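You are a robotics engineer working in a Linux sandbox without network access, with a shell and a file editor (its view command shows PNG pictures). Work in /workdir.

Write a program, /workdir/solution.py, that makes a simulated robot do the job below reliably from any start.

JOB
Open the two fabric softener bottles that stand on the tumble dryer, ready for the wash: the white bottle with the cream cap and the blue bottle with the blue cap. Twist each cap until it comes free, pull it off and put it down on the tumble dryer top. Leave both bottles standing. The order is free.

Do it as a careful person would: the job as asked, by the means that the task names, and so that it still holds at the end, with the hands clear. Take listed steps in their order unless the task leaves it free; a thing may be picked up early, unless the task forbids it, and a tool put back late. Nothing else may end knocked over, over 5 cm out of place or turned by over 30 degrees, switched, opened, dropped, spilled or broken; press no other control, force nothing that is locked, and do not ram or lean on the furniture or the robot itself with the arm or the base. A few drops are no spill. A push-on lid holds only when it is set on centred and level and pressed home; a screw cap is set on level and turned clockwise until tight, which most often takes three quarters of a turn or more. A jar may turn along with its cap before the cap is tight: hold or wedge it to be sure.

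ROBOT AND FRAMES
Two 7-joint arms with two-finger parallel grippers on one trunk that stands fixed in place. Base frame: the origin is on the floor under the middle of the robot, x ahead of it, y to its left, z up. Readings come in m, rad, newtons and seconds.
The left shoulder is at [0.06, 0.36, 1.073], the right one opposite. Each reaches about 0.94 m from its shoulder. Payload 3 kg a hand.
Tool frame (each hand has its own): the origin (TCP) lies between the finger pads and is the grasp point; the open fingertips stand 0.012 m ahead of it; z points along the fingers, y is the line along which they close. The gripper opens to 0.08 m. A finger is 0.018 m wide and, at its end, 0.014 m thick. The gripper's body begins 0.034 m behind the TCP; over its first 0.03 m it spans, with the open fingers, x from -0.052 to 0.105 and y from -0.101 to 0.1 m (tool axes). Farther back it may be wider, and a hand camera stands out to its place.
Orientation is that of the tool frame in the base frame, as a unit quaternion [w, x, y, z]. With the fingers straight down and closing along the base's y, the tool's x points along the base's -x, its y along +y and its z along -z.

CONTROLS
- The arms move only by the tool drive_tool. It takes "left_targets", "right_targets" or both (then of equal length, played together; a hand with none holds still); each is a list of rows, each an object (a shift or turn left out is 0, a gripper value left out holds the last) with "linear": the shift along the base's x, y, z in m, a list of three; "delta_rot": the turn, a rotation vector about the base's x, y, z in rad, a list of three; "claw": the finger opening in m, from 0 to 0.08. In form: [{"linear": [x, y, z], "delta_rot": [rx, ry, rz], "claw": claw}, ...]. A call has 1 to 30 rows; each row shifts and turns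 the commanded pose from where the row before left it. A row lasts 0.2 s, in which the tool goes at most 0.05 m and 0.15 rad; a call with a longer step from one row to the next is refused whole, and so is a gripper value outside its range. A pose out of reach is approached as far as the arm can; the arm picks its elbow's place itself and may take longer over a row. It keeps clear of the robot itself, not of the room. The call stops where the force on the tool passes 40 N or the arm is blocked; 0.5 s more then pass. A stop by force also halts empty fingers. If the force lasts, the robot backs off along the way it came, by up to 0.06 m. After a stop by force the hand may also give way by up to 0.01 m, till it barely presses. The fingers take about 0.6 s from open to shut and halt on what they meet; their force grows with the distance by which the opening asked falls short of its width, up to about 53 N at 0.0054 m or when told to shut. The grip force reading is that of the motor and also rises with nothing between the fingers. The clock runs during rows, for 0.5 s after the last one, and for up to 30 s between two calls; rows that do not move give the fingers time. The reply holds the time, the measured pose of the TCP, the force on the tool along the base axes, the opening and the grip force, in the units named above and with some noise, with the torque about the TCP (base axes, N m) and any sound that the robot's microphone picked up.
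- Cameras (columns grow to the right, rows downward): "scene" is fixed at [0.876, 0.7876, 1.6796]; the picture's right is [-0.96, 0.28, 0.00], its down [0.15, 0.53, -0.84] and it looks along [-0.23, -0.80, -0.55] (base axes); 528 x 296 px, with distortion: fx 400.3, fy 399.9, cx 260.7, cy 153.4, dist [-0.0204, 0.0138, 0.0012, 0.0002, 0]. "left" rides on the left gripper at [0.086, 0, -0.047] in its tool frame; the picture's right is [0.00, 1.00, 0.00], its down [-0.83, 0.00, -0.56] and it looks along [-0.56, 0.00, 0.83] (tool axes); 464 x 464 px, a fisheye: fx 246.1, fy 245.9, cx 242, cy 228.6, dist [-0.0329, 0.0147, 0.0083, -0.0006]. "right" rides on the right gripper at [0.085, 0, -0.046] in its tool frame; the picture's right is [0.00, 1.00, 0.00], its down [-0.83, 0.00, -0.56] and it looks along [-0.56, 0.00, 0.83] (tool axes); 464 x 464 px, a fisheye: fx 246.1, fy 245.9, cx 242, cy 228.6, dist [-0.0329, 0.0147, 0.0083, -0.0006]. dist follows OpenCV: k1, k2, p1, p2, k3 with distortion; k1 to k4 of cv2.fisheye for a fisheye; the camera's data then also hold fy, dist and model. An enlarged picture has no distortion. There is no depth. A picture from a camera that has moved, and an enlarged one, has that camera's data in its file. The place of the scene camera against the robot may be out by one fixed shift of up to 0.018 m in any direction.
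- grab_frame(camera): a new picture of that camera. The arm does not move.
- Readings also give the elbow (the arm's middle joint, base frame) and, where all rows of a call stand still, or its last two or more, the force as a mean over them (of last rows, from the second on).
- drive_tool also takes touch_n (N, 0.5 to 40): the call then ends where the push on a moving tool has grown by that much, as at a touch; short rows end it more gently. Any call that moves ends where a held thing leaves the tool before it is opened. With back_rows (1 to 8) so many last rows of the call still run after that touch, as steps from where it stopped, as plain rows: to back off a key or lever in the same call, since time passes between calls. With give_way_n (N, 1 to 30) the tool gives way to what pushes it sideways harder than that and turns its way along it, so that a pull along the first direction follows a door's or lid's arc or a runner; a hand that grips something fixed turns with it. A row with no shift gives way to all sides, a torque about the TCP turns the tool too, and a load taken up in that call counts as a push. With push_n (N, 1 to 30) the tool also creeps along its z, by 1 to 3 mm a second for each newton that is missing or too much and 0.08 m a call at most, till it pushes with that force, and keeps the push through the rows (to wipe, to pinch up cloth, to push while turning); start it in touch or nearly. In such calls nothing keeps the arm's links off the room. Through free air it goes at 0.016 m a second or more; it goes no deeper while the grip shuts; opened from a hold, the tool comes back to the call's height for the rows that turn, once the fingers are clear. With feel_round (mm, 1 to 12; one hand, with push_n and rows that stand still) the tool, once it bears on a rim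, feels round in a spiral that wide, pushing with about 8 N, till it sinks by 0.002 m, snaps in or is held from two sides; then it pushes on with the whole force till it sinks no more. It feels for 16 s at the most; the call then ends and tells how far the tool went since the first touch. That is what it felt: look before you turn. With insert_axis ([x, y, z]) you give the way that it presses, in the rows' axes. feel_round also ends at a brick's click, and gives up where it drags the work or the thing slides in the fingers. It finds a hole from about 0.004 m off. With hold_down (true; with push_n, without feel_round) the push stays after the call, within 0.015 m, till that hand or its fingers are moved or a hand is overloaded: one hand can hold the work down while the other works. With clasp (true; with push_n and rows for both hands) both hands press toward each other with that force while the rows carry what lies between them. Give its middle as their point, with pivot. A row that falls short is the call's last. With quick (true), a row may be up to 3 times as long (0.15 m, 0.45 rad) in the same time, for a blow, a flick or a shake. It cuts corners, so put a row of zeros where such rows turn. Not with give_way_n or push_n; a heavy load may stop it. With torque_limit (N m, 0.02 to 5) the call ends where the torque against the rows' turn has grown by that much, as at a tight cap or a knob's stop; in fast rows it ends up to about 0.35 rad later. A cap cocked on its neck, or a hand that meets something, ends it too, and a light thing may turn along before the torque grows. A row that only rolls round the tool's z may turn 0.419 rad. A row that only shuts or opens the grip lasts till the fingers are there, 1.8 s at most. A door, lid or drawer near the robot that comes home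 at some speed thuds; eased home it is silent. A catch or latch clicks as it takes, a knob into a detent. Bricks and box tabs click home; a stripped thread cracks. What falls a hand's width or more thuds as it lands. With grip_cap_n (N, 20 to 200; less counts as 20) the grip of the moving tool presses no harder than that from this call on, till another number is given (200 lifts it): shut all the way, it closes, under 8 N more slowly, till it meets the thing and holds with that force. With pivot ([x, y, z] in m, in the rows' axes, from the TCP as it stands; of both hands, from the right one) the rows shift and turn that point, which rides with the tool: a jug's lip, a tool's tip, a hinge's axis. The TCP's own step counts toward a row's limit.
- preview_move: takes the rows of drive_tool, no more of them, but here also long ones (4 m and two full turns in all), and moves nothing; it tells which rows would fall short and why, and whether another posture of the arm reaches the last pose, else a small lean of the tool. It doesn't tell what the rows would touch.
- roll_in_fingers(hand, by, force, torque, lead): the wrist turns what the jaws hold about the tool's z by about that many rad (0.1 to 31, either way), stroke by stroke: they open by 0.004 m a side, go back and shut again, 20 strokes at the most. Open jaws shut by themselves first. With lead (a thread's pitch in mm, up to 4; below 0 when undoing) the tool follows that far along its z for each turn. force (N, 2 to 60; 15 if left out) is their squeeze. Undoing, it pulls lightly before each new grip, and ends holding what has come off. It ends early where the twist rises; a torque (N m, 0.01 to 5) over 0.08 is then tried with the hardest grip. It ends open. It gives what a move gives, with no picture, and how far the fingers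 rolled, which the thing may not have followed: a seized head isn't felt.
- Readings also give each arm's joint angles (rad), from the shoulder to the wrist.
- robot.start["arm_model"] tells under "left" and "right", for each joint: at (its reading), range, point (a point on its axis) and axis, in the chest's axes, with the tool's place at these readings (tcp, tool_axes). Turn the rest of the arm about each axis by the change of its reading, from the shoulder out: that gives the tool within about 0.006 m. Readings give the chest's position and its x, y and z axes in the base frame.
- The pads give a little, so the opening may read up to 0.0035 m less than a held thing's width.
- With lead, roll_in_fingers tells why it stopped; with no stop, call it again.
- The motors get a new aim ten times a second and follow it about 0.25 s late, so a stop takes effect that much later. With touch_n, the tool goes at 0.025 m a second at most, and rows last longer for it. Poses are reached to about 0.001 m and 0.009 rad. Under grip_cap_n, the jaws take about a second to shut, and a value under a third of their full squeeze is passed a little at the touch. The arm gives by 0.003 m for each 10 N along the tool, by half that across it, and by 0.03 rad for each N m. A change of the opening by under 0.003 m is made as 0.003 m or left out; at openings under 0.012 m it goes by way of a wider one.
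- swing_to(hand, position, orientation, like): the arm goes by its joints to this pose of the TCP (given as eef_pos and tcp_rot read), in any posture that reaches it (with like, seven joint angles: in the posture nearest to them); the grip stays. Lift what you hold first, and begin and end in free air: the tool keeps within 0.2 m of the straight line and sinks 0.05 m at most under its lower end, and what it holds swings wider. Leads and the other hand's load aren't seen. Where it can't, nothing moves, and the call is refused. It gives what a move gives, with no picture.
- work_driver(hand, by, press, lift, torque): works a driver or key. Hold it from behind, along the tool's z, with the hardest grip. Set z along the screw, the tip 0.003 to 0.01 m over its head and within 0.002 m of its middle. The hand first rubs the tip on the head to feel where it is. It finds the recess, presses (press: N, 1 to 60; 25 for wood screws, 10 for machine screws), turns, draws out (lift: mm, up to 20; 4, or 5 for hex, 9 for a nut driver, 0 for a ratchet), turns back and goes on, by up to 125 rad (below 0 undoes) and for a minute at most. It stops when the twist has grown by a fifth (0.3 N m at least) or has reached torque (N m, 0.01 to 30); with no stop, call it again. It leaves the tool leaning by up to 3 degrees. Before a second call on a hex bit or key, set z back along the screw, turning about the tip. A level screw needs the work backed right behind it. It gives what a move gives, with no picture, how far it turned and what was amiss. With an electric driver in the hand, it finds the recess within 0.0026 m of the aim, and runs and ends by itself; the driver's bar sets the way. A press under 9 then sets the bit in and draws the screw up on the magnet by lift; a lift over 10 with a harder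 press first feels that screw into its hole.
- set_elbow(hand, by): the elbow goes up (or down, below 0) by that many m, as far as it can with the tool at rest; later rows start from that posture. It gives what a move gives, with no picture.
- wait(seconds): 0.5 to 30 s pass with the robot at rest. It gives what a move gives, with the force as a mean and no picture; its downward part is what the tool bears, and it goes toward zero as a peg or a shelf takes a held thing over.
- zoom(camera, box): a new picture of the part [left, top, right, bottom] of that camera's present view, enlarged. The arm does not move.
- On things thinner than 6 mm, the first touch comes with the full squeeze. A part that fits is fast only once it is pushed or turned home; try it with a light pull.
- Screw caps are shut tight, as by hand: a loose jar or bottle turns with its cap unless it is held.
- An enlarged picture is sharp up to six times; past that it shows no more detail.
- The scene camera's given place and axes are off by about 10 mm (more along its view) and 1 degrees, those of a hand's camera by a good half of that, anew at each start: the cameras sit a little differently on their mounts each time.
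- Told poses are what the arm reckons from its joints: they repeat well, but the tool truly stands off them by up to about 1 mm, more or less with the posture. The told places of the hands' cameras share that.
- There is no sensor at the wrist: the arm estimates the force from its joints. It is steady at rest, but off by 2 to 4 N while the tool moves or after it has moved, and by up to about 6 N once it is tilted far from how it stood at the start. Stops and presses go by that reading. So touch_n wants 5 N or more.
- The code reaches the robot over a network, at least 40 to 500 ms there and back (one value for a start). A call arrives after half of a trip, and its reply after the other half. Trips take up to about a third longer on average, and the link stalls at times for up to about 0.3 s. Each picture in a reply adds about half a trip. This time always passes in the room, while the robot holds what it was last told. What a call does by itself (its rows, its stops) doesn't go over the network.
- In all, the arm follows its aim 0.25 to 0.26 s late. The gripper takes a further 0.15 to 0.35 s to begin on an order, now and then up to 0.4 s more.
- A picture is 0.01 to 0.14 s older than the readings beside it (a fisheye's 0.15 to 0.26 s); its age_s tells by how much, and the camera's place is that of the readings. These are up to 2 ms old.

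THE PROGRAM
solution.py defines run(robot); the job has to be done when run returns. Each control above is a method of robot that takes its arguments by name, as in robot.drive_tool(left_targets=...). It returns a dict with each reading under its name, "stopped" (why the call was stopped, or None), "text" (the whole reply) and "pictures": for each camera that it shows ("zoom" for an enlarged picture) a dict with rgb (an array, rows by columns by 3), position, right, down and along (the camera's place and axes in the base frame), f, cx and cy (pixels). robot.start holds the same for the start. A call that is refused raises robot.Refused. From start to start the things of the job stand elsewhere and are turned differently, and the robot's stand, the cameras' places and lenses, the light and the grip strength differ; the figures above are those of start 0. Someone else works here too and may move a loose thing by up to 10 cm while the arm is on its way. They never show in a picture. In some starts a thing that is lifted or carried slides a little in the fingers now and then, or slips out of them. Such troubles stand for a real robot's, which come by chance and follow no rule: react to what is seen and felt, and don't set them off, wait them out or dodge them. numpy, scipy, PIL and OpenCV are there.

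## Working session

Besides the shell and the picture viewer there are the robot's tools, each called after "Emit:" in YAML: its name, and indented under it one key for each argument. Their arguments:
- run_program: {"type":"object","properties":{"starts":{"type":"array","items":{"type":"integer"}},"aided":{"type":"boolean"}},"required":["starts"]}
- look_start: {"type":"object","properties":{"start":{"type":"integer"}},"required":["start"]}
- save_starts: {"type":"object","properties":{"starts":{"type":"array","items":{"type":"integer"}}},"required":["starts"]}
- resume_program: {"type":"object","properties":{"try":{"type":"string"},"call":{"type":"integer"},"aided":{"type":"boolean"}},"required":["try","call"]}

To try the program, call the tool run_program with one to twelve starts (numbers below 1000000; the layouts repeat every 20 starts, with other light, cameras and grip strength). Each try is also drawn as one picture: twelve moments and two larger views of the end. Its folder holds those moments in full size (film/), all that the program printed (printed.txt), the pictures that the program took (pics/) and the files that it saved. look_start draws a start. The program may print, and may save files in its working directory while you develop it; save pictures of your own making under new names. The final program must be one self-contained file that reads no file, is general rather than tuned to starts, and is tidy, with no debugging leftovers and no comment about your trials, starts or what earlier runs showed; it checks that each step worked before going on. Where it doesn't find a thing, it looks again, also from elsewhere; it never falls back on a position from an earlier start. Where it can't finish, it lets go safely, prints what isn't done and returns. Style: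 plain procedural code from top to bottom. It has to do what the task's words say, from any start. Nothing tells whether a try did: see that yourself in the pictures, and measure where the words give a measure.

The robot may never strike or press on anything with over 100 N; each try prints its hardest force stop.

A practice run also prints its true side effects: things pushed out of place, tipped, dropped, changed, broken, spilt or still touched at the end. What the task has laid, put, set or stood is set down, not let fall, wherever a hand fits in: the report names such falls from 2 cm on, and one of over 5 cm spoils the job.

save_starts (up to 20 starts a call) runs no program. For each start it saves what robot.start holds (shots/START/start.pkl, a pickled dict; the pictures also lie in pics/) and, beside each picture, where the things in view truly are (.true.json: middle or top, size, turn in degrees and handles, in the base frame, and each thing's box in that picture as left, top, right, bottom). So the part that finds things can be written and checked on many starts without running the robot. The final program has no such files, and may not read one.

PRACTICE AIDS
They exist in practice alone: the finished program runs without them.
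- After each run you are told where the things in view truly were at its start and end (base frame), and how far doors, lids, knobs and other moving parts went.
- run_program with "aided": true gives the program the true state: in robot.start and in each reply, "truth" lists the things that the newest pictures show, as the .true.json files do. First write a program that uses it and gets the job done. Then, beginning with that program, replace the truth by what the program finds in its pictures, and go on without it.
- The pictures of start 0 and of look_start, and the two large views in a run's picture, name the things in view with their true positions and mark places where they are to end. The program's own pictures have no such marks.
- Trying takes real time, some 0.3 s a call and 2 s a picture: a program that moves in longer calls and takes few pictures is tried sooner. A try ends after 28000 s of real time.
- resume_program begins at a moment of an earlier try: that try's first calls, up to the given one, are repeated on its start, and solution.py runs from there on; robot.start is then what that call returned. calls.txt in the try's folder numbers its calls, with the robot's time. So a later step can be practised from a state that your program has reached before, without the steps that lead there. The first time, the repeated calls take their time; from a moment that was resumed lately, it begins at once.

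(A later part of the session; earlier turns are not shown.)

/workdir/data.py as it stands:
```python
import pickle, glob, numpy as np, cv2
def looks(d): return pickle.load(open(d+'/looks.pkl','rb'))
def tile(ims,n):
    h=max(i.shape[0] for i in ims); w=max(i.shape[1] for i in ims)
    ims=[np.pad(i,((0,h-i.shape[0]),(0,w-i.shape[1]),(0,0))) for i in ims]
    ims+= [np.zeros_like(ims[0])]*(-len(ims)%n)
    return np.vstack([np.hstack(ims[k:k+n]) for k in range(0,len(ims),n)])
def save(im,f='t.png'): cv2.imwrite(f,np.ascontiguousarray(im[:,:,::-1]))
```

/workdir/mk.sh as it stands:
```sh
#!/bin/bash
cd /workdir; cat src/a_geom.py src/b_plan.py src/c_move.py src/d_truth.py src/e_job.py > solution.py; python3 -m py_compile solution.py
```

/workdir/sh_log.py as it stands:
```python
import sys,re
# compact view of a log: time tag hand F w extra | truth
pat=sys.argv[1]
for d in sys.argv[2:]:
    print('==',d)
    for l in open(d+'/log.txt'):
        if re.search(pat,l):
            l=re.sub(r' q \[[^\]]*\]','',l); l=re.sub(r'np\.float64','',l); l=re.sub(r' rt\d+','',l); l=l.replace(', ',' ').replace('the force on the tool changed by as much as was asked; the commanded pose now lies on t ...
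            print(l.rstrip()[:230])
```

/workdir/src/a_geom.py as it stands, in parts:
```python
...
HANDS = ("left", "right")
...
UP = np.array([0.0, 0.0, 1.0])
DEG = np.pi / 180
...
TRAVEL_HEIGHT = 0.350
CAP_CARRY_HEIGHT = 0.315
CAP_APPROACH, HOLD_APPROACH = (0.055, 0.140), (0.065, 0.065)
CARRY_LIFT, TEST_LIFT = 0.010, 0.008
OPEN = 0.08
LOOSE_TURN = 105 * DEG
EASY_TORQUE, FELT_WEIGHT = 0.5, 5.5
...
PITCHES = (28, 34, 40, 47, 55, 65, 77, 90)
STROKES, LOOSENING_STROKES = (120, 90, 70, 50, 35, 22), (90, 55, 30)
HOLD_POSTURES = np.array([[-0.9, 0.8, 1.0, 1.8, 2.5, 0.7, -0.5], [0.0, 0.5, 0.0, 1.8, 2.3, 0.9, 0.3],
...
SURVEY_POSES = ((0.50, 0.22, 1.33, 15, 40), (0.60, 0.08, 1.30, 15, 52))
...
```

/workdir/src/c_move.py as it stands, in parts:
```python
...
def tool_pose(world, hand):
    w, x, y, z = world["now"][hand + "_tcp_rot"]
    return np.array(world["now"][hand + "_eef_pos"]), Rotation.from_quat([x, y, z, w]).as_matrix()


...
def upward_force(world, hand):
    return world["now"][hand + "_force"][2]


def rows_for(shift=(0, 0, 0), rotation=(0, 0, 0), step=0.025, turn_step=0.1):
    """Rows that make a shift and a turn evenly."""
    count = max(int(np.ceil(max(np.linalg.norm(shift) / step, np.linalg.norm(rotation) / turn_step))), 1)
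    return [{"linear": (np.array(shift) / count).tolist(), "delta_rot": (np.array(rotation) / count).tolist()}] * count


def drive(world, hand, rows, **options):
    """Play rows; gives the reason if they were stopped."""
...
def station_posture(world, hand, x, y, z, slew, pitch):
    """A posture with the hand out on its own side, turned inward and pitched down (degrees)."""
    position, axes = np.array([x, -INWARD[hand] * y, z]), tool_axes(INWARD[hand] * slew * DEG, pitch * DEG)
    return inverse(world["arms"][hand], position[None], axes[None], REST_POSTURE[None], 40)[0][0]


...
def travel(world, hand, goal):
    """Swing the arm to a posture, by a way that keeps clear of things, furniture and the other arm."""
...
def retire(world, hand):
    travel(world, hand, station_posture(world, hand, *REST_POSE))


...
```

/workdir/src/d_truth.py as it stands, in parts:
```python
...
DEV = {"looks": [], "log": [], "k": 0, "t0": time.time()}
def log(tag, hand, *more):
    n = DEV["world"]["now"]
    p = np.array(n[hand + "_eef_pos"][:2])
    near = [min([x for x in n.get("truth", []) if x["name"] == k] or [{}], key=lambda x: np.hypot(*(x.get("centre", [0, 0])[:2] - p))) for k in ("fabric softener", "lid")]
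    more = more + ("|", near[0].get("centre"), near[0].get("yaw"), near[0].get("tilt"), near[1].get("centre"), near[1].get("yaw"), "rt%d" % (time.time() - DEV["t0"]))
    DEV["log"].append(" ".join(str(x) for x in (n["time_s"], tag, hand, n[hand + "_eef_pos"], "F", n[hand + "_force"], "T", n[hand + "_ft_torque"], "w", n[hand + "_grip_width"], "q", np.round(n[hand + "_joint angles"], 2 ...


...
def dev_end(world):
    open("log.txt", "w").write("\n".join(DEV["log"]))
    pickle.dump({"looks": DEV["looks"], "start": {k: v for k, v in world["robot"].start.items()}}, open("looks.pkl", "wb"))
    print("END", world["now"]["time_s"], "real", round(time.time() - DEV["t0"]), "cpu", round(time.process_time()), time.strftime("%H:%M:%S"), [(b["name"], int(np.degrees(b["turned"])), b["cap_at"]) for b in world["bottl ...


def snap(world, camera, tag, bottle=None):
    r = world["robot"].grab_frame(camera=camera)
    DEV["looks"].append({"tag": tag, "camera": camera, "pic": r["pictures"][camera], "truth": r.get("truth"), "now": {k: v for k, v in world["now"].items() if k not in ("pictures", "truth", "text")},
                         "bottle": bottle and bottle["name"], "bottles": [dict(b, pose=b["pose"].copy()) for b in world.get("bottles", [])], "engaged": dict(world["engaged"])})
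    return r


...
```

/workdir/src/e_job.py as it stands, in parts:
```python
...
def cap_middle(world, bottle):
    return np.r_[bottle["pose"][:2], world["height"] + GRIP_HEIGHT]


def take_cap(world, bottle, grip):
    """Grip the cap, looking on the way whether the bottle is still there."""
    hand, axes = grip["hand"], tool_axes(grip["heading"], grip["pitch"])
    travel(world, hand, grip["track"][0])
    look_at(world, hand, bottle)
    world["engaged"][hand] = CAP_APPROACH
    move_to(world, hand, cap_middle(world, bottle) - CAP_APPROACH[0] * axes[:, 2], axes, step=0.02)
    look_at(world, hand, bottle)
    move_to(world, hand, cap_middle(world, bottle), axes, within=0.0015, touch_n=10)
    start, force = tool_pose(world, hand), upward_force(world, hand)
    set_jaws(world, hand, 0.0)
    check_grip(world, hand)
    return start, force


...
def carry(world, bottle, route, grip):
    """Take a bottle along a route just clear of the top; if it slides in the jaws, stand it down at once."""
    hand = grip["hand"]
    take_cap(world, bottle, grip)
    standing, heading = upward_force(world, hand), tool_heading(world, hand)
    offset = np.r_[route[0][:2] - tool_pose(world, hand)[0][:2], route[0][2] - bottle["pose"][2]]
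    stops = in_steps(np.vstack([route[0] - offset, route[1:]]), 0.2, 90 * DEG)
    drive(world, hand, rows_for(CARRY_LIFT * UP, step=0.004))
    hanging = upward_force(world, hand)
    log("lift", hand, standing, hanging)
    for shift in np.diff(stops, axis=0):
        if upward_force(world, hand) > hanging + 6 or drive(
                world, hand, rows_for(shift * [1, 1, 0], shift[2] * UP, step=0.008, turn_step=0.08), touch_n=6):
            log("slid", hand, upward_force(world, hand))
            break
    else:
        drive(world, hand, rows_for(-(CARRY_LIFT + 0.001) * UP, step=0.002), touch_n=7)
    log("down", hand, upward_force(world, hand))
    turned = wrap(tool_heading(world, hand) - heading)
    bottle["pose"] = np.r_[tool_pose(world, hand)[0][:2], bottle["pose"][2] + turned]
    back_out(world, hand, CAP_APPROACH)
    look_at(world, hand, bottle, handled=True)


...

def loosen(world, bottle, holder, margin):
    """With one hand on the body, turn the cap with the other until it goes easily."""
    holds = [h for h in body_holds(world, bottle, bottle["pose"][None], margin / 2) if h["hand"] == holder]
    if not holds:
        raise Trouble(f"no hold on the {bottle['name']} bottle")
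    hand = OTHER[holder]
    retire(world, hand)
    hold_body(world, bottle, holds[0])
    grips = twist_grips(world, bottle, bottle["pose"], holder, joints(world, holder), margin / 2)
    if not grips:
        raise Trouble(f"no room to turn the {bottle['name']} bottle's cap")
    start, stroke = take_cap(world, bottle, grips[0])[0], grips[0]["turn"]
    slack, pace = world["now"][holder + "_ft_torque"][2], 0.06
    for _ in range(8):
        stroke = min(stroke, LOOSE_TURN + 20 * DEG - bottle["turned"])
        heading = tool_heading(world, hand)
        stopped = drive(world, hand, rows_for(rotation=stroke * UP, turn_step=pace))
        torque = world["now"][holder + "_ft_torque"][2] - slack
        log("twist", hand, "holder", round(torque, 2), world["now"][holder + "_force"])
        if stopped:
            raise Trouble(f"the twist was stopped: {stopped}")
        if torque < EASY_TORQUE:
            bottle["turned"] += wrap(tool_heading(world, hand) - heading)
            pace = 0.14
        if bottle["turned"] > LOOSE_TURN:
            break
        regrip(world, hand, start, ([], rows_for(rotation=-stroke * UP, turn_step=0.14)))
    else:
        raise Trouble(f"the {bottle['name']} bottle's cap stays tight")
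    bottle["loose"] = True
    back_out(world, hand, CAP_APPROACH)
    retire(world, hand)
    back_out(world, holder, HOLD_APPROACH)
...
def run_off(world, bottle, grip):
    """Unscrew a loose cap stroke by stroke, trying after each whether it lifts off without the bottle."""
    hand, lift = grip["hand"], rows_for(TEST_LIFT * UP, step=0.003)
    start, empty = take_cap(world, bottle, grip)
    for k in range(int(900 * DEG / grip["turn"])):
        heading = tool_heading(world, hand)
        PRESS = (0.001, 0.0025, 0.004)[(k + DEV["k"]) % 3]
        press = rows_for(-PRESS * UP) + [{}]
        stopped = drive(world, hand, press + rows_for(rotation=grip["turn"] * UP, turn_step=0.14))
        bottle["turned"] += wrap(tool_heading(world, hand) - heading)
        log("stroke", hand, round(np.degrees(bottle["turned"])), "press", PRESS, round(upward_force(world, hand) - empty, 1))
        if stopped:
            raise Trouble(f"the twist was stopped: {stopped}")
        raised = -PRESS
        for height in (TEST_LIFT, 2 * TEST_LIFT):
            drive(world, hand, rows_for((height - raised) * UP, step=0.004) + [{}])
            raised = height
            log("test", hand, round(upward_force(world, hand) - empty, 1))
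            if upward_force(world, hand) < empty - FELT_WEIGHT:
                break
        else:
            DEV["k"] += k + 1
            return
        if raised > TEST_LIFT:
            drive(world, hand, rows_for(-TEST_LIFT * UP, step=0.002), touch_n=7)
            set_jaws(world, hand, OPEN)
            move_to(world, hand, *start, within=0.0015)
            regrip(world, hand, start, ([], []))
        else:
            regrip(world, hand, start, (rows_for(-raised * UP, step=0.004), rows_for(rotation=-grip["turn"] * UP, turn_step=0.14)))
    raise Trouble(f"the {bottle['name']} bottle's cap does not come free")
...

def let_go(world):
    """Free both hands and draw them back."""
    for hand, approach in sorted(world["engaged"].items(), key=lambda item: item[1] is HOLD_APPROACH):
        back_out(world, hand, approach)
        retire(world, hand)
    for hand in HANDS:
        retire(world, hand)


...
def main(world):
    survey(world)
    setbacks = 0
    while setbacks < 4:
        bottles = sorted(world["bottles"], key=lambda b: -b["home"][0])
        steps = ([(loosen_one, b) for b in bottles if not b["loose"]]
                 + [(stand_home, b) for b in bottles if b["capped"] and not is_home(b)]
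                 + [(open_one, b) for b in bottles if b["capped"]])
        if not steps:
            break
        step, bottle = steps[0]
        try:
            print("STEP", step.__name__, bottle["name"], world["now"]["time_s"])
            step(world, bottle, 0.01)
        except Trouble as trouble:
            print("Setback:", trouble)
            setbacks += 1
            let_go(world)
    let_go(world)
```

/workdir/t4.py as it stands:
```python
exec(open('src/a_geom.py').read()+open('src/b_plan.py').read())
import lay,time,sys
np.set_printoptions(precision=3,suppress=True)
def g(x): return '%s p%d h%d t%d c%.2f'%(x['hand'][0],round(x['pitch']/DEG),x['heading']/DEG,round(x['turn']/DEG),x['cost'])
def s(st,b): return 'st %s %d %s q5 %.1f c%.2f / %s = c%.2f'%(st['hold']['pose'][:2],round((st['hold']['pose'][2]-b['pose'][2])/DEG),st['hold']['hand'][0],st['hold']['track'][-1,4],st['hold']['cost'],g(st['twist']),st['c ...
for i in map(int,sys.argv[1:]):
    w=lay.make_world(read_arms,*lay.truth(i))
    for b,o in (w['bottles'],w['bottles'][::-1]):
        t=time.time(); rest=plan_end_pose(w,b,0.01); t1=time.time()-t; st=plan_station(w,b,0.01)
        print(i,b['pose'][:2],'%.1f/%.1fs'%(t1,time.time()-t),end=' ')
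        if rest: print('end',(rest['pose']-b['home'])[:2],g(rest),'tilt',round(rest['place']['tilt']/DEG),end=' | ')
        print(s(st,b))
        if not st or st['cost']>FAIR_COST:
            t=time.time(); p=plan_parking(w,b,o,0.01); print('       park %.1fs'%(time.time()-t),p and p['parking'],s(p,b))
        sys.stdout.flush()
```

```bash
cd /workdir && grep -h -E "twist|held" runs/013_start{1,2,10,12}/log.txt | sed -E 's/ q \[[^]]*\]//; s/\|.*//; s/, / /g' | cut -c1-170; grep -h -E " lift " runs/013_start{1,2,10,12}/log.txt | sed -E 's/.* q \[[^]]*\]//; s/\|.*//' | tr '\n' ';'
```

```text
91.3 held right [0.6229 -0.2069 0.9722] F [-1.4 -3.7 1.7] T [-0.04 -0.13 0.22] w 0.0591 
105.0 twist left [0.6466 -0.1897 1.0995] F [-1.2 4.4 1.7] T [-0.28 -0.08 -0.27] w 0.0486 holder 0.04 [-0.6 -4.5 0.9] 
109.9 twist left [0.6461 -0.1894 1.1] F [1.3 3.5 5.4] T [-0.05 0.36 -0.11] w 0.0488 holder 0.0 [-1.5 -3.4 1.1] 
114.7 twist left [0.6457 -0.1895 1.1002] F [1.1 2.3 5.8] T [0.05 0.46 -0.11] w 0.0492 holder 0.02 [-0.6 -2.9 0.7] 
119.6 twist left [0.6463 -0.1892 1.0997] F [-0.5 3.9 5.5] T [-0.2 0.17 -0.23] w 0.0498 holder -0.03 [-1.7 -3.5 1.1] 
205.4 held left [0.6139 -0.0184 0.9721] F [-2.5 5.6 3.7] T [0.43 0.5 -0.05] w 0.0591 
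220.8 twist right [0.629 -0.0427 1.1002] F [1.3 -1.1 0.1] T [0.28 0.27 -0.03] w 0.0488 holder -0.09 [-1.6 6.4 3.8] 
226.8 twist right [0.6289 -0.0429 1.1006] F [1.4 -0.6 2.7] T [0.08 0.26 -0.08] w 0.0488 holder -0.07 [-2.7 6.1 4.7] 
73.0 held left [0.6115 -0.01 0.9714] F [1.8 0.5 -0.6] T [-0.17 0.04 -0.16] w 0.0588 
85.6 twist right [0.6383 -0.0148 1.1009] F [0.5 -1.5 -1.5] T [0.21 -0.28 -0.08] w 0.0491 holder 0.06 [1.5 -0.4 -0.9] 
90.5 twist right [0.6381 -0.0145 1.1007] F [-0.5 -1.9 -1.4] T [-0.07 -0.23 0.02] w 0.0495 holder -0.1 [1.4 1.2 -1.1] 
95.3 twist right [0.6382 -0.0151 1.1007] F [-0.7 -1.5 -1.6] T [0.21 -0.23 0.02] w 0.0496 holder 0.07 [1.4 0.8 -0.9] 
100.1 twist right [0.6379 -0.015 1.1006] F [1.1 -0.4 -2.9] T [0.15 0.01 -0.02] w 0.0496 holder 0.05 [1.5 0.9 -0.9] 
190.4 held left [0.6514 -0.1209 0.9729] F [2.1 3.8 -0.3] T [-0.13 0.03 -0.24] w 0.0588 
203.5 twist right [0.6792 -0.1268 1.1008] F [0.3 -2.8 -0.3] T [0.3 -0.27 0.02] w 0.0486 holder 0.04 [1.8 3.7 0.3] 
209.5 twist right [0.6793 -0.1266 1.0998] F [-0.1 -2.0 0.6] T [0.28 -0.13 0.08] w 0.0491 holder 0.03 [2.3 2.2 0.7] 
80.4 held left [0.6741 0.0049 0.9725] F [2.1 1.2 -0.3] T [-0.02 -0.05 -0.12] w 0.059 
94.4 twist right [0.6933 -0.0168 1.0995] F [-0.6 -1.9 0.6] T [0.08 -0.11 0.01] w 0.049 holder 0.09 [2.3 3.1 -0.1] 
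99.5 twist right [0.6933 -0.0169 1.0995] F [-0.7 -1.7 -0.6] T [0.03 -0.03 0.04] w 0.0493 holder 0.18 [1.7 3.9 -0.3] 
104.7 twist right [0.6936 -0.0166 1.0997] F [-0.7 -1.3 0.6] T [0.05 0.06 -0.14] w 0.0497 holder 0.18 [2.4 4.0 -0.9] 
110.0 twist right [0.6936 -0.0169 1.1005] F [-0.9 -3.1 3.1] T [0.16 -0.04 0.02] w 0.0497 holder 0.07 [3.2 3.8 -0.2] 
205.4 held left [0.6683 -0.1182 0.9718] F [0.3 2.6 -3.9] T [-0.28 -0.04 0.26] w 0.059 
222.1 twist right [0.6748 -0.146 1.1007] F [1.4 -1.5 1.0] T [0.02 0.01 0.1] w 0.049 holder -0.16 [-0.6 2.0 -2.4] 
228.6 twist right [0.6745 -0.146 1.1011] F [0.8 0.2 3.7] T [0.0 0.56 -0.12] w 0.0486 holder 0.0 [-0.8 -0.3 -1.4] 
366.5   drive9 right [0.6867 -0.1064 1.1646] F [0.5 -0.6 0.0] T [-0.22 -0.09 -0.01] w 0.0047 stopped in row 7 (right hand): the held thing left the tool; the commanded po
116.5 held left [0.6783 -0.0165 0.9719] F [2.8 -0.5 2.0] T [-0.2 -0.15 0.04] w 0.0591 
131.1 twist right [0.7059 -0.0183 1.1] F [0.1 0.7 0.5] T [-0.05 0.03 0.08] w 0.0488 holder 0.04 [2.2 -0.9 1.4] 
137.4 twist right [0.7061 -0.018 1.1001] F [-0.3 0.8 0.0] T [-0.04 0.14 0.04] w 0.0492 holder -0.01 [2.2 -0.7 1.6] 
265.6 held left [0.7292 -0.1205 0.9722] F [-0.3 -2.4 2.2] T [-0.12 -0.15 0.2] w 0.0591 
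281.8 twist right [0.7576 -0.1257 1.1002] F [-1.7 0.5 0.6] T [-0.16 -0.04 0.03] w 0.0492 holder 0.13 [2.2 -0.3 1.4] 
288.3 twist right [0.7579 -0.1258 1.1007] F [-0.1 0.3 3.4] T [-0.11 0.03 0.05] w 0.0497 holder 0.04 [1.5 -0.8 1.4] 
 -0.4 -9.0 ; -0.3 -9.2 ; 0.9 -7.1 ; 1.6 -9.4 ; -1.8 -13.3 ; -1.8 -10.2 ; -2.9 -10.3 ; -0.4 -11.4 ; 0.2 -8.4 ; 0.4 -8.3 ; 0.4 -8.1 ; 1.1 -8.4 ; 1.5 -7.7 ; 1.6 -8.2 ; -2.2 -10.6 ; 1.8 1.7 ; 0.3 -9.1 ; 1.1 -9.3 ; -0.3 -9.2 ;
```

```bash
cd /workdir && python3 - <<'E'
import re
def sub(f,a,b,n=1):
    s=open(f).read(); assert s.count(a)>=1,(f,a); open(f,'w').write(s.replace(a,b) if n==0 else s.replace(a,b,n))
sub('src/a_geom.py','LOOSE_TURN = 105 * DEG','LOOSE_TURN = 228 * DEG')
sub('src/a_geom.py','CAP_CARRY_HEIGHT = 0.315','CAP_CARRY_HEIGHT = 0.300')
sub('src/a_geom.py','CARRY_LIFT, TEST_LIFT = 0.010, 0.008','CARRY_LIFT, TEST_LIFT, PRESS = 0.010, 0.008, 0.005')
sub('src/a_geom.py','STROKES, LOOSENING_STROKES = (120, 90, 70, 50, 35, 22), (90, 55, 30)','STROKES, LOOSENING_STROKES = (80, 58, 38, 24), (115, 77, 57, 33)')
sub('src/e_job.py','''    hanging = upward_force(world, hand)
    log("lift", hand, standing, hanging)
    for shift in np.diff(stops, axis=0):
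        if upward_force(world, hand) > hanging + 6 or drive(
                world, hand, rows_for(shift * [1, 1, 0], shift[2] * UP, step=0.008, turn_step=0.08), touch_n=6):
            log("slid", hand, upward_force(world, hand))
            break
    else:
        drive(world, hand, rows_for(-(CARRY_LIFT + 0.001) * UP, step=0.002), touch_n=7)
''','''    hanging = upward_force(world, hand)
    log("lift", hand, standing, hanging)
    for shift in np.diff(stops, axis=0):
        if upward_force(world, hand) > min(hanging + 6, standing - 3) or drive(
                world, hand, rows_for(shift * [1, 1, 0], shift[2] * UP, step=0.008, turn_step=0.08), touch_n=6):
            log("slid", hand, upward_force(world, hand))
            break
    if upward_force(world, hand) < hanging + 6:
        drive(world, hand, rows_for(-(CARRY_LIFT + 0.001) * UP, step=0.002), touch_n=7)
''')
sub('src/e_job.py','''    slack, pace = world["now"][holder + "_ft_torque"][2], 0.06
    for _ in range(8):
        stroke = min(stroke, LOOSE_TURN + 20 * DEG - bottle["turned"])
''','''    slack, pace = held_torque(world, holder, bottle), 0.06
    for _ in range(12):
        stroke = min(stroke, LOOSE_TURN - bottle["turned"])
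''')
sub('src/e_job.py','torque = world["now"][holder + "_ft_torque"][2] - slack','torque = held_torque(world, holder, bottle) - slack')
sub('src/e_job.py','if bottle["turned"] > LOOSE_TURN:','if bottle["turned"] > LOOSE_TURN - 12 * DEG:')
sub('src/e_job.py','''def loosen(world''','''def held_torque(world, holder, bottle):
    """The torque about the bottle's axis that the holding hand feels."""
    lever = cap_middle(world, bottle) - tool_pose(world, holder)[0]
    return world["now"][holder + "_ft_torque"][2] - np.cross(lever, world["now"][holder + "_force"])[2]


def loosen(world''')
sub('src/e_job.py','''        PRESS = (0.001, 0.0025, 0.004)[(k + DEV["k"]) % 3]
''','')
sub('src/e_job.py','''            DEV["k"] += k + 1
''','')
sub('src/e_job.py','''    start, force = tool_pose(world, hand), upward_force(world, hand)
''','''    start, force = tool_pose(world, hand), upward_force(world, hand)
    snap(world, hand, "around", bottle)
''')
sub('src/e_job.py','''            let_go(world)
    let_go(world)''','''            let_go(world)
    let_go(world)
    for hand in HANDS:
        for k, p in enumerate(SURVEY_POSES):
            travel(world, hand, station_posture(world, hand, *p))
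            snap(world, hand, "final%d" % k)
        retire(world, hand)
    snap(world, "scene", "final")''')
sub('src/e_job.py','''            print("STEP", step.__name__, bottle["name"], world["now"]["time_s"])
''','''            log("STEP " + step.__name__ + " " + bottle["name"], "left")
''')
sub('src/d_truth.py','''"real", round(time.time() - DEV["t0"]), "cpu", round(time.process_time()), time.strftime("%H:%M:%S"), [(b["name"], int(np.degrees(b["turned"])), b["cap_at"]) for b in world["bottles"]])''','''"cpu", round(time.process_time()), [int(np.degrees(b["turned"])) for b in world["bottles"]])''')
E
./mk.sh; timeout 500 python3 t4.py 3 4 5 6 2>&1 | cut -c1-200 | tail -20
```

```text
3 [ 0.685 -0.079] 0.3/10.1s end [0. 0.] r p77 h-45 t80 c0.57 tilt 0 | st [ 0.685 -0.079] 30 l q5 -2.4 c0.00 / r p77 h-35 t57 c0.28 = c0.58
3 [0.849 0.006] 0.8/5.0s end [-0.012  0.025] l p55 h-22 t38 c0.68 tilt 0 | st [ 0.629 -0.174] -10 l q5 -2.4 c0.00 / r p77 h-11 t33 c0.55 = c1.46
4 [ 0.7   -0.033] 0.4/3.1s end [0. 0.] l p65 h-41 t80 c0.53 tilt 0 | st [ 0.7   -0.033] 0 l q5 -2.3 c0.00 / r p77 h-32 t57 c0.32 = c0.32
4 [0.878 0.015] 1.6/6.1s end [-0.026  0.011] l p55 h-32 t38 c0.80 tilt 0 | st [ 0.638 -0.145] -80 l q5 -2.4 c0.00 / r p77 h-49 t77 c0.42 = c1.37
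5 [ 0.847 -0.059] 0.4/5.7s end [0. 0.] r p55 h-9 t38 c0.51 tilt 0 | st [ 0.767 -0.139] 10 l q5 -2.5 c0.00 / r p77 h-42 t57 c0.25 = c0.84
5 [0.908 0.072] 6.1/6.5s end [-0.027  0.009] l p47 h-18 t38 c0.97 tilt 0 | NONE
       park 7.4s [ 0.807 -0.179 -0.419] st [ 0.728 -0.068] 70 l q5 -2.4 c0.00 / r p77 h-36 t57 c0.27 = c0.99
6 [ 0.879 -0.146] 0.4/3.6s end [0. 0.] r p55 h-15 t38 c0.62 tilt 0 | st [ 0.759 -0.106] -10 l q5 -2.2 c0.00 / r p77 h-30 t57 c0.28 = c0.75
6 [ 0.909 -0.008] 10.9/21.1s end [-0.026  0.011] l p40 h-23 t24 c0.90 tilt 0 | st [0.689 0.012] -60 r q5 -2.6 c0.00 / l p77 h-18 t57 c0.24 = c0.93
```

Emit:
run_program:
  starts: [3,4,5,6,7,8,9,11,13,14,15,16]
  aided: true

```text
start 3: the program ran to its end; ended at 461 s after 219 calls; force stops 0; side effects: none; picture: runs/015_start3/film.png
truly, at the start (base frame, m): fabric softener middle [0.685, -0.079, 0.981], turned 141.0 degrees; tumble dryer top top [0.855, 0.05, 0.85], turned -90.0 degrees; fabric softener middle [0.849, 0.006, 0.981], turned 174.0 degrees; lid middle [0.685, -0.079, 1.098], turned 141.0 degrees; lid middle [0.849, 0.006, 1.098], turned 174.0 degrees
truly, at the end (base frame, m): fabric softener middle [0.686, -0.075, 0.981], turned 146.0 degrees; tumble dryer top top [0.855, 0.05, 0.85], turned -90.0 degrees; fabric softener middle [0.839, 0.03, 0.981], turned -177.0 degrees; penne box middle [0.428, -0.872, 1.235], turned -180.0 degrees
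truly, parts that move: soap jar pump slides from 0 (shut) to 13 (open) mm: -0 at the start, -0 to -0 on the way, -0 at the end; tumble dryer program dial turns from 0 (shut) to 315 (open) degrees: -0 at the start, -0 to -0 on the way, -0 at the end; tap spout turns from 0 (shut) to 60 (open) degrees: 0 at the start, 0 to 0 on the way, 0 at the end; tumble dryer water tank slides from 0 (shut) to 200 (open) mm: 0 at the start, 0 to 0 on the way, 0 at the end; tumble dryer power button slides from 0 (shut) to 2 (open) mm: -0 at the start, -0 to -0 on the way, -0 at the end; tumble dryer start button slides from 0 (shut) to 2 (open) mm: -0 at the start, -0 to -0 on the way, -0 at the end
END 459.8 cpu 22 [308, 303]

start 4: the program ran to its end; ended at 470 s after 232 calls; force stops 0; side effects: none; picture: runs/015_start4/film.png
truly, at the start (base frame, m): fabric softener middle [0.7, -0.033, 0.981], turned -1.0 degrees; tumble dryer top top [0.855, 0.1, 0.85], turned -90.0 degrees; fabric softener middle [0.878, 0.015, 0.981], turned 68.0 degrees; lid middle [0.7, -0.033, 1.098], turned -1.0 degrees
truly, at the end (base frame, m): fabric softener middle [0.7, -0.03, 0.981], turned 7.0 degrees; tumble dryer top top [0.855, 0.1, 0.85], turned -90.0 degrees; fabric softener middle [0.856, 0.027, 0.981], turned 73.0 degrees; penne box middle [0.428, -0.822, 1.235], turned -180.0 degrees; long rice box middle [0.287, -0.824, 1.225], turned -179.0 degrees
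truly, parts that move: soap jar pump slides from 0 (shut) to 13 (open) mm: -0 at the start, -0 to -0 on the way, -0 at the end; tumble dryer program dial turns from 0 (shut) to 315 (open) degrees: -0 at the start, -0 to -0 on the way, -0 at the end; tumble dryer start button slides from 0 (shut) to 2 (open) mm: -0 at the start, -0 to -0 on the way, -0 at the end; tumble dryer power button slides from 0 (shut) to 2 (open) mm: -0 at the start, -0 to -0 on the way, -0 at the end; tumble dryer water tank slides from 0 (shut) to 200 (open) mm: 0 at the start, 0 to 0 on the way, 0 at the end
END 468.8 cpu 17 [308, 304]

start 5: the program ran to its end; ended at 426 s after 243 calls; force stops 0; side effects: none; picture: runs/015_start5/film.png
truly, at the start (base frame, m): fabric softener middle [0.847, -0.059, 0.981], turned -24.0 degrees; tumble dryer top top [0.855, 0.05, 0.85], turned -90.0 degrees; fabric softener middle [0.908, 0.072, 0.981], turned 103.0 degrees; lid middle [0.847, -0.059, 1.098], turned -24.0 degrees; lid middle [0.908, 0.072, 1.098], turned 103.0 degrees
truly, at the end (base frame, m): fabric softener middle [0.847, -0.061, 0.981], turned -14.0 degrees; tumble dryer top top [0.855, 0.05, 0.85], turned -90.0 degrees; fabric softener middle [0.883, 0.081, 0.981], turned 107.0 degrees; penne box middle [0.428, -0.872, 1.235], turned -180.0 degrees
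truly, parts that move: soap jar pump slides from 0 (shut) to 13 (open) mm: -0 at the start, -0 to -0 on the way, -0 at the end; tumble dryer program dial turns from 0 (shut) to 315 (open) degrees: -0 at the start, -0 to -0 on the way, -0 at the end; tap spout turns from 0 (shut) to 60 (open) degrees: 0 at the start, 0 to 0 on the way, 0 at the end
END 426.0 cpu 22 [286, 304]

start 6: the program ran to its end; ended at 516 s after 253 calls; force stops 0; side effects: none; picture: runs/015_start6/film.png
truly, at the start (base frame, m): fabric softener middle [0.879, -0.146, 0.981], turned -170.0 degrees; tumble dryer top top [0.905, 0.1, 0.85], turned -90.0 degrees; fabric softener middle [0.909, -0.008, 0.981], turned -111.0 degrees; lid middle [0.879, -0.146, 1.098], turned -170.0 degrees
truly, at the end (base frame, m): fabric softener middle [0.881, -0.144, 0.981], turned -161.0 degrees; tumble dryer top top [0.905, 0.1, 0.85], turned -90.0 degrees; fabric softener middle [0.886, 0.008, 0.981], turned -108.0 degrees; penne box middle [0.478, -0.822, 1.235], turned -180.0 degrees; long rice box middle [0.337, -0.824, 1.225], turned -179.0 degrees
truly, parts that move: soap jar pump slides from 0 (shut) to 13 (open) mm: -0 at the start, -0 to -0 on the way, -0 at the end; tumble dryer program dial turns from 0 (shut) to 315 (open) degrees: -0 at the start, -0 to -0 on the way, -0 at the end; tumble dryer water tank slides from 0 (shut) to 200 (open) mm: 0 at the start, 0 to 0 on the way, 0 at the end; tap spout turns from 0 (shut) to 60 (open) degrees: 0 at the start, 0 to 0 on the way, 0 at the end; hot tap turns from 0 (shut) to 85 (open) degrees: -0 at the start, -0 to -0 on the way, -0 at the end
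END 515.8 cpu 35 [285, 275]

start 7: the program ran to its end; ended at 393 s after 227 calls; force stops 0; side effects: none; picture: runs/015_start7/film.png
truly, at the start (base frame, m): fabric softener middle [0.658, -0.11, 0.981], turned 32.0 degrees; tumble dryer top top [0.855, 0.05, 0.85], turned -90.0 degrees; fabric softener middle [0.841, 0.031, 0.981], turned -24.0 degrees; lid middle [0.658, -0.11, 1.098], turned 32.0 degrees; lid middle [0.841, 0.031, 1.098], turned -24.0 degrees
truly, at the end (base frame, m): fabric softener middle [0.656, -0.11, 0.982], turned 38.0 degrees; tumble dryer top top [0.855, 0.05, 0.85], turned -90.0 degrees; fabric softener middle [0.841, 0.025, 0.981], turned -20.0 degrees; penne box middle [0.428, -0.872, 1.235], turned -180.0 degrees
truly, parts that move: soap jar pump slides from 0 (shut) to 13 (open) mm: -0 at the start, -0 to -0 on the way, -0 at the end; tumble dryer program dial turns from 0 (shut) to 315 (open) degrees: -0 at the start, -0 to -0 on the way, -0 at the end; tumble dryer water tank slides from 0 (shut) to 200 (open) mm: 0 at the start, 0 to 0 on the way, 0 at the end
END 392.5 cpu 19 [307, 303]

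start 8: the program ran to its end; ended at 491 s after 296 calls; force stops 0; side effects: none; picture: runs/015_start8/film.png
truly, at the start (base frame, m): fabric softener middle [0.661, -0.006, 0.981], turned -22.0 degrees; tumble dryer top top [0.855, 0.1, 0.85], turned -90.0 degrees; fabric softener middle [0.924, 0.102, 0.981], turned 4.0 degrees; lid middle [0.661, -0.006, 1.098], turned -22.0 degrees
truly, at the end (base frame, m): fabric softener middle [0.661, -0.007, 0.981], turned -21.0 degrees; tumble dryer top top [0.855, 0.1, 0.85], turned -90.0 degrees; fabric softener middle [0.915, 0.126, 0.981], turned 12.0 degrees; penne box middle [0.428, -0.822, 1.235], turned -180.0 degrees; long rice box middle [0.287, -0.824, 1.225], turned -179.0 degrees
truly, parts that move: soap jar pump slides from 0 (shut) to 13 (open) mm: -0 at the start, -0 to -0 on the way, -0 at the end; tumble dryer program dial turns from 0 (shut) to 315 (open) degrees: -0 at the start, -0 to -0 on the way, -0 at the end; tumble dryer water tank slides from 0 (shut) to 200 (open) mm: 0 at the start, 0 to 0 on the way, 0 at the end
Setback: no hold on the blue bottle
END 490.6 cpu 24 [308, 275]

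start 9: the program ran to its end; ended at 402 s after 205 calls; force stops 0; side effects: none; picture: runs/015_start9/film.png
truly, at the start (base frame, m): fabric softener middle [0.833, -0.202, 0.981], turned -162.0 degrees; tumble dryer top top [0.855, 0.05, 0.85], turned -90.0 degrees; fabric softener middle [0.859, -0.001, 0.981], turned -111.0 degrees; lid middle [0.833, -0.202, 1.098], turned -162.0 degrees
truly, at the end (base frame, m): fabric softener middle [0.836, -0.204, 0.981], turned -157.0 degrees; tumble dryer top top [0.855, 0.05, 0.85], turned -90.0 degrees; fabric softener middle [0.861, 0.0, 0.981], turned -105.0 degrees; penne box middle [0.428, -0.872, 1.235], turned -180.0 degrees
truly, parts that move: soap jar pump slides from 0 (shut) to 13 (open) mm: -0 at the start, -0 to -0 on the way, -0 at the end; tumble dryer program dial turns from 0 (shut) to 315 (open) degrees: -0 at the start, -0 to -0 on the way, -0 at the end; tumble dryer water tank slides from 0 (shut) to 200 (open) mm: 0 at the start, 0 to 0 on the way, 0 at the end; tap spout turns from 0 (shut) to 60 (open) degrees: 0 at the start, 0 to 0 on the way, 0 at the end; hot tap turns from 0 (shut) to 85 (open) degrees: -0 at the start, -0 to -0 on the way, -0 at the end
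END 401.2 cpu 26 [285, 303]

start 11: the program ran to its end; ended at 426 s after 215 calls; force stops 0; side effects: none; picture: runs/015_start11/film.png
truly, at the start (base frame, m): fabric softener middle [0.867, -0.129, 0.981], turned 62.0 degrees; tumble dryer top top [0.905, 0.05, 0.85], turned -90.0 degrees; fabric softener middle [0.705, -0.045, 0.981], turned 53.0 degrees; lid middle [0.705, -0.045, 1.098], turned 53.0 degrees; lid middle [0.867, -0.129, 1.098], turned 62.0 degrees
truly, at the end (base frame, m): fabric softener middle [0.871, -0.133, 0.981], turned 78.0 degrees; tumble dryer top top [0.905, 0.05, 0.85], turned -90.0 degrees; fabric softener middle [0.706, -0.045, 0.981], turned 63.0 degrees; penne box middle [0.478, -0.872, 1.235], turned -180.0 degrees
truly, parts that move: soap jar pump slides from 0 (shut) to 13 (open) mm: -0 at the start, -0 to -0 on the way, -0 at the end; tumble dryer program dial turns from 0 (shut) to 315 (open) degrees: -0 at the start, -0 to -0 on the way, -0 at the end; tumble dryer start button slides from 0 (shut) to 2 (open) mm: -0 at the start, -0 to -0 on the way, -0 at the end; tumble dryer power button slides from 0 (shut) to 2 (open) mm: -0 at the start, -0 to -0 on the way, -0 at the end; tumble dryer water tank slides from 0 (shut) to 200 (open) mm: 0 at the start, 0 to 0 on the way, 0 at the end
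Setback: no hold on the blue bottle
END 425.9 cpu 20 [307, 303]

start 13: the program ran to its end; ended at 390 s after 214 calls; force stops 0; side effects: none; picture: runs/015_start13/film.png
truly, at the start (base frame, m): fabric softener middle [0.652, -0.184, 0.981], turned -55.0 degrees; tumble dryer top top [0.855, 0.05, 0.85], turned -90.0 degrees; fabric softener middle [0.719, -0.038, 0.981], turned 11.0 degrees; lid middle [0.652, -0.184, 1.098], turned -55.0 degrees; lid middle [0.719, -0.038, 1.098], turned 11.0 degrees
truly, at the end (base frame, m): fabric softener middle [0.655, -0.181, 0.981], turned -51.0 degrees; tumble dryer top top [0.855, 0.05, 0.85], turned -90.0 degrees; fabric softener middle [0.718, -0.037, 0.981], turned 13.0 degrees; penne box middle [0.428, -0.872, 1.235], turned -180.0 degrees
truly, parts that move: soap jar pump slides from 0 (shut) to 13 (open) mm: -0 at the start, -0 to -0 on the way, -0 at the end; tumble dryer program dial turns from 0 (shut) to 315 (open) degrees: -0 at the start, -0 to -0 on the way, -0 at the end; tumble dryer water tank slides from 0 (shut) to 200 (open) mm: 0 at the start, 0 to 0 on the way, 0 at the end
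END 389.1 cpu 14 [307, 285]

start 14: the program ran to its end; ended at 322 s after 174 calls; force stops 0; side effects: none; picture: runs/015_start14/film.png
truly, at the start (base frame, m): fabric softener middle [0.663, -0.225, 0.981], turned -67.0 degrees; tumble dryer top top [0.855, 0.0, 0.85], turned -90.0 degrees; fabric softener middle [0.859, -0.041, 0.981], turned -54.0 degrees; lid middle [0.663, -0.225, 1.098], turned -67.0 degrees; lid middle [0.859, -0.041, 1.098], turned -54.0 degrees
truly, at the end (base frame, m): fabric softener middle [0.664, -0.225, 0.981], turned -63.0 degrees; tumble dryer top top [0.855, 0.0, 0.85], turned -90.0 degrees; fabric softener middle [0.86, -0.038, 0.981], turned -44.0 degrees
truly, parts that move: soap jar pump slides from 0 (shut) to 13 (open) mm: -0 at the start, -0 to -0 on the way, -0 at the end; tumble dryer program dial turns from 0 (shut) to 315 (open) degrees: -0 at the start, -0 to -0 on the way, -0 at the end; tumble dryer water tank slides from 0 (shut) to 200 (open) mm: 0 at the start, 0 to 0 on the way, 0 at the end; tumble dryer door turns from 0 (shut) to 130 (open) degrees: 0 at the start, 0 to 0 on the way, 0 at the end
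END 321.5 cpu 15 [308, 303]

start 15: the program ran to its end; ended at 326 s after 176 calls; force stops 0; side effects: none; picture: runs/015_start15/film.png
truly, at the start (base frame, m): fabric softener middle [0.614, -0.161, 0.981], turned 179.0 degrees; tumble dryer top top [0.855, 0.05, 0.85], turned -90.0 degrees; fabric softener middle [0.752, -0.098, 0.981], turned 174.0 degrees; lid middle [0.614, -0.161, 1.098], turned 179.0 degrees; lid middle [0.752, -0.098, 1.098], turned 174.0 degrees
truly, at the end (base frame, m): fabric softener middle [0.614, -0.159, 0.981], turned -177.0 degrees; tumble dryer top top [0.855, 0.05, 0.85], turned -90.0 degrees; fabric softener middle [0.756, -0.098, 0.981], turned 178.0 degrees; penne box middle [0.428, -0.872, 1.235], turned -180.0 degrees
truly, parts that move: soap jar pump slides from 0 (shut) to 13 (open) mm: -0 at the start, -0 to -0 on the way, -0 at the end; tumble dryer program dial turns from 0 (shut) to 315 (open) degrees: -0 at the start, -0 to -0 on the way, -0 at the end; tumble dryer water tank slides from 0 (shut) to 200 (open) mm: 0 at the start, 0 to 0 on the way, 0 at the end; tumble dryer power button slides from 0 (shut) to 2 (open) mm: -0 at the start, -0 to -0 on the way, -0 at the end; tumble dryer start button slides from 0 (shut) to 2 (open) mm: -0 at the start, -0 to -0 on the way, -0 at the end; tumble dryer door turns from 0 (shut) to 130 (open) degrees: 0 at the start, 0 to 0 on the way, 0 at the end
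END 325.3 cpu 11 [307, 286]

start 16: the program ran to its end; ended at 368 s after 201 calls; force stops 0; side effects: none; picture: runs/015_start16/film.png
truly, at the start (base frame, m): fabric softener middle [0.739, -0.184, 0.981], turned -24.0 degrees; tumble dryer top top [0.855, 0.0, 0.85], turned -90.0 degrees; fabric softener middle [0.928, -0.013, 0.981], turned 45.0 degrees; lid middle [0.739, -0.184, 1.098], turned -24.0 degrees
truly, at the end (base frame, m): fabric softener middle [0.739, -0.183, 0.981], turned -20.0 degrees; tumble dryer top top [0.855, 0.0, 0.85], turned -90.0 degrees; fabric softener middle [0.903, -0.005, 0.981], turned 53.0 degrees
truly, parts that move: tap spout turns from 0 (shut) to 60 (open) degrees: 0 at the start, 0 to 0 on the way, 0 at the end; soap jar pump slides from 0 (shut) to 13 (open) mm: -0 at the start, -0 to -0 on the way, -0 at the end; tumble dryer program dial turns from 0 (shut) to 315 (open) degrees: -0 at the start, -0 to -0 on the way, -0 at the end; tumble dryer water tank slides from 0 (shut) to 200 (open) mm: 0 at the start, 0 to 0 on the way, 0 at the end; tumble dryer door turns from 0 (shut) to 130 (open) degrees: 0 at the start, 0 to 0 on the way, 0 at the end
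Setback: the right hand was stopped: stopped in row 5 (right hand): the held thing left the tool; the commanded pose is now the measured one
END 367.9 cpu 17 [308, 299]
```

```bash
cd /workdir && for s in 3 4 5 6 7 8 9 11 13 14 15 16; do echo -n "$s: slid $(grep -c ' slid ' runs/015_start$s/log.txt) lifts $(grep -c ' lift ' runs/015_start$s/log.txt) refused $(grep -c REFUSED runs/015_start$s/log.txt) regrip $(grep -c 'regrip off' runs/015_start$s/log.txt) heard: "; grep -o "'heard': '[^']*'" runs/015_start$s/log.txt | sort | uniq -c | tr '\n' ' '; echo; done; grep -h LOOK runs/015_*/log.txt | sed -E 's/.* off \[(.*)\] (-?[0-9]+) .*/\1 \2/' | awk '{if ($1^2+$2^2>25 || $3^2>16) print}' | tr '\n' ';'; python3 sh_log.py 'LOOK|STEP|lift|slid|down' runs/015_start8 | sed -E 's/ T \[[^]]*\]//' | cut -c1-150 | head -24
python3 -c "
import data,numpy as np
ims=[]
for s in (3,4,5,6,7,8,9,11,13,14,15,16):
    L=data.looks(f'runs/015_start{s}')['looks']
    ims+=[l['pic']['rgb'][:300] for l in L if l['tag']=='final0' and l['camera']=='right']
data.save(data.tile(ims,3))
"
```

```text
3: slid 0 lifts 4 refused 1 regrip 0 heard: 
4: slid 0 lifts 5 refused 0 regrip 0 heard: 
5: slid 1 lifts 6 refused 0 regrip 0 heard: 
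6: slid 3 lifts 7 refused 0 regrip 0 heard: 
7: slid 0 lifts 5 refused 0 regrip 0 heard: 
8: slid 4 lifts 9 refused 0 regrip 0 heard: 
9: slid 0 lifts 4 refused 0 regrip 0 heard: 
11: slid 0 lifts 4 refused 0 regrip 0 heard: 
13: slid 1 lifts 5 refused 0 regrip 0 heard: 
14: slid 0 lifts 2 refused 0 regrip 0 heard: 
15: slid 0 lifts 2 refused 0 regrip 0 heard: 
16: slid 0 lifts 3 refused 1 regrip 0 heard:       1 'heard': 'thud' 
 4.8 -3.9 2; 5.5 -0.8 0;-0.9 -5.2 1;-2.3 -7.3 4;6.2 4.8 1;== runs/015_start8
24.7 STEP loosen_one blue left [0.4591 0.44 1.3299] F [-0.6 -1.4 -0.9] w 0.08 | [0.661 -0.006 0.981] -22.0 0 None None
33.0 LOOK blue left [0.8346 0.1282 1.1998] F [-1.3 -3.1 -1.7] w 0.08 off [0. 0.] 0 | [0.924 0.102 0.981] 4.0 0 [0.924 0.102 1.098] 4.0
34.8 LOOK blue left [0.8876 0.1134 1.1411] F [-0.6 -1.8 0.5] w 0.08 off [0. 0.] 0 | [0.924 0.102 0.981] 4.0 0 [0.924 0.102 1.098] 4.0
41.5 lift left [0.9241 0.102 1.1095] F [-2.6 -1.7 -9.9] w 0.0492 -1.2 -9.9 | [0.924 0.102 0.992] 5.0 0 [0.924 0.103 1.109] 5.0
48.5 slid left [0.8563 0.0253 1.1116] F [-2.7 -4.1 1.0] w 0.0528 1.0 | [0.854 0.021 0.982] 8.0 2 [0.854 0.024 1.099] 8.0
48.5 down left [0.8563 0.0253 1.1116] F [-2.7 -4.1 1.0] w 0.0528 1.0 | [0.854 0.021 0.982] 8.0 2 [0.854 0.024 1.099] 8.0
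53.2 LOOK blue left [0.7764 0.0517 1.201] F [-1.7 -2.4 -0.6] w 0.08 off [-2.3 -7.3] 4 | [0.854 0.018 0.981] 8.0 0 [0.854 0.018 1.098] 8.0
55.8 LOOK blue left [0.7957 0.056 1.2001] F [1.6 -1.7 -1.0] w 0.08 off [0. 0.] 0 | [0.854 0.018 0.981] 8.0 0 [0.854 0.018 1.098] 8.0
57.4 LOOK blue left [0.8272 0.0357 1.1453] F [-1.3 -1.1 -1.2] w 0.08 off [0. 0.] 0 | [0.854 0.018 0.981] 8.0 0 [0.854 0.018 1.098] 8.0
63.5 lift left [0.8542 0.0174 1.109] F [-1.1 -2.3 -10.0] w 0.0496 -0.2 -10.0 | [0.854 0.018 0.991] 8.0 0 [0.855 0.018 1.108] 8.0
77.4 down left [0.6447 -0.1382 1.0999] F [-2.0 -1.5 -5.8] w 0.0496 -5.8 | [0.645 -0.138 0.982] -5.0 0 [0.645 -0.138 1.099] -5.0
81.2 LOOK blue left [0.5967 -0.0862 1.1992] F [0.5 -3.5 -2.0] w 0.0796 off [0.3 0.2] 1 | [0.645 -0.138 0.981] -5.0 0 [0.645 -0.138 1.098] -5.0
85.3 STEP loosen_one blue left [0.4602 0.4396 1.3297] F [-1.3 -0.9 -1.2] w 0.0796 | [0.661 -0.006 0.981] -22.0 0 [0.645 -0.138 1.098] -5.0
93.6 LOOK blue right [0.5526 -0.1294 1.1997] F [2.5 -1.2 0.7] w 0.08 off [0. 0.] 0 | [0.645 -0.138 0.981] -5.0 0 [0.645 -0.138 1.098] -5.0
96.7 LOOK blue right [0.5514 -0.1296 0.9716] F [1.9 0.4 1.6] w 0.08 off [0. 0.] 0 | [0.645 -0.138 0.981] -5.0 0 [0.645 -0.138 1.098] -5.0
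106.5 LOOK blue left [0.6261 -0.1227 1.1999] F [-2.4 -1.4 -1.9] w 0.0796 off [ 0. -1.] 0 | [0.645 -0.139 0.982] -5.0 0 [0.645 -0.139 1.098] -5.0
108.6 LOOK blue left [0.6362 -0.131 1.1543] F [0.3 -2.1 -1.9] w 0.0796 off [0. 0.] 0 | [0.645 -0.139 0.982] -5.0 0 [0.645 -0.139 1.098] -5.0
162.1 LOOK blue right [0.552 -0.1293 1.2003] F [2.3 -1.0 -1.5] w 0.08 off [0. 1.] 0 | [0.645 -0.138 0.981] -5.0 0 [0.645 -0.138 1.101] -137.0
177.2 LOOK blue right [0.6266 -0.1233 1.2] F [0.1 -1.0 0.1] w 0.08 off [0. 0.] 0 | [0.645 -0.138 0.981] -5.0 0 [0.645 -0.138 1.101] -137.0
178.5 LOOK blue right [0.6359 -0.1307 1.1535] F [-0.1 1.1 1.1] w 0.08 off [0. 0.] 0 | [0.645 -0.138 0.981] -5.0 0 [0.645 -0.138 1.101] -137.0
184.7 lift right [0.6446 -0.1372 1.1099] F [1.4 -0.2 -8.0] w 0.0492 0.5 -8.0 | [0.645 -0.138 0.991] -5.0 0 [0.645 -0.138 1.111] -137.0
194.9 down right [0.766 -0.0789 1.1006] F [1.0 -0.5 -3.1] w 0.0492 -3.1 | [0.767 -0.08 0.982] 4.0 0 [0.767 -0.08 1.101] -128.0
198.9 LOOK blue right [0.7468 -0.0679 1.1994] F [0.7 0.5 -1.7] w 0.08 off [ 1.  -1.1] -1 | [0.767 -0.08 0.981] 4.0 0 [0.767 -0.08 1.101] -128.0
```

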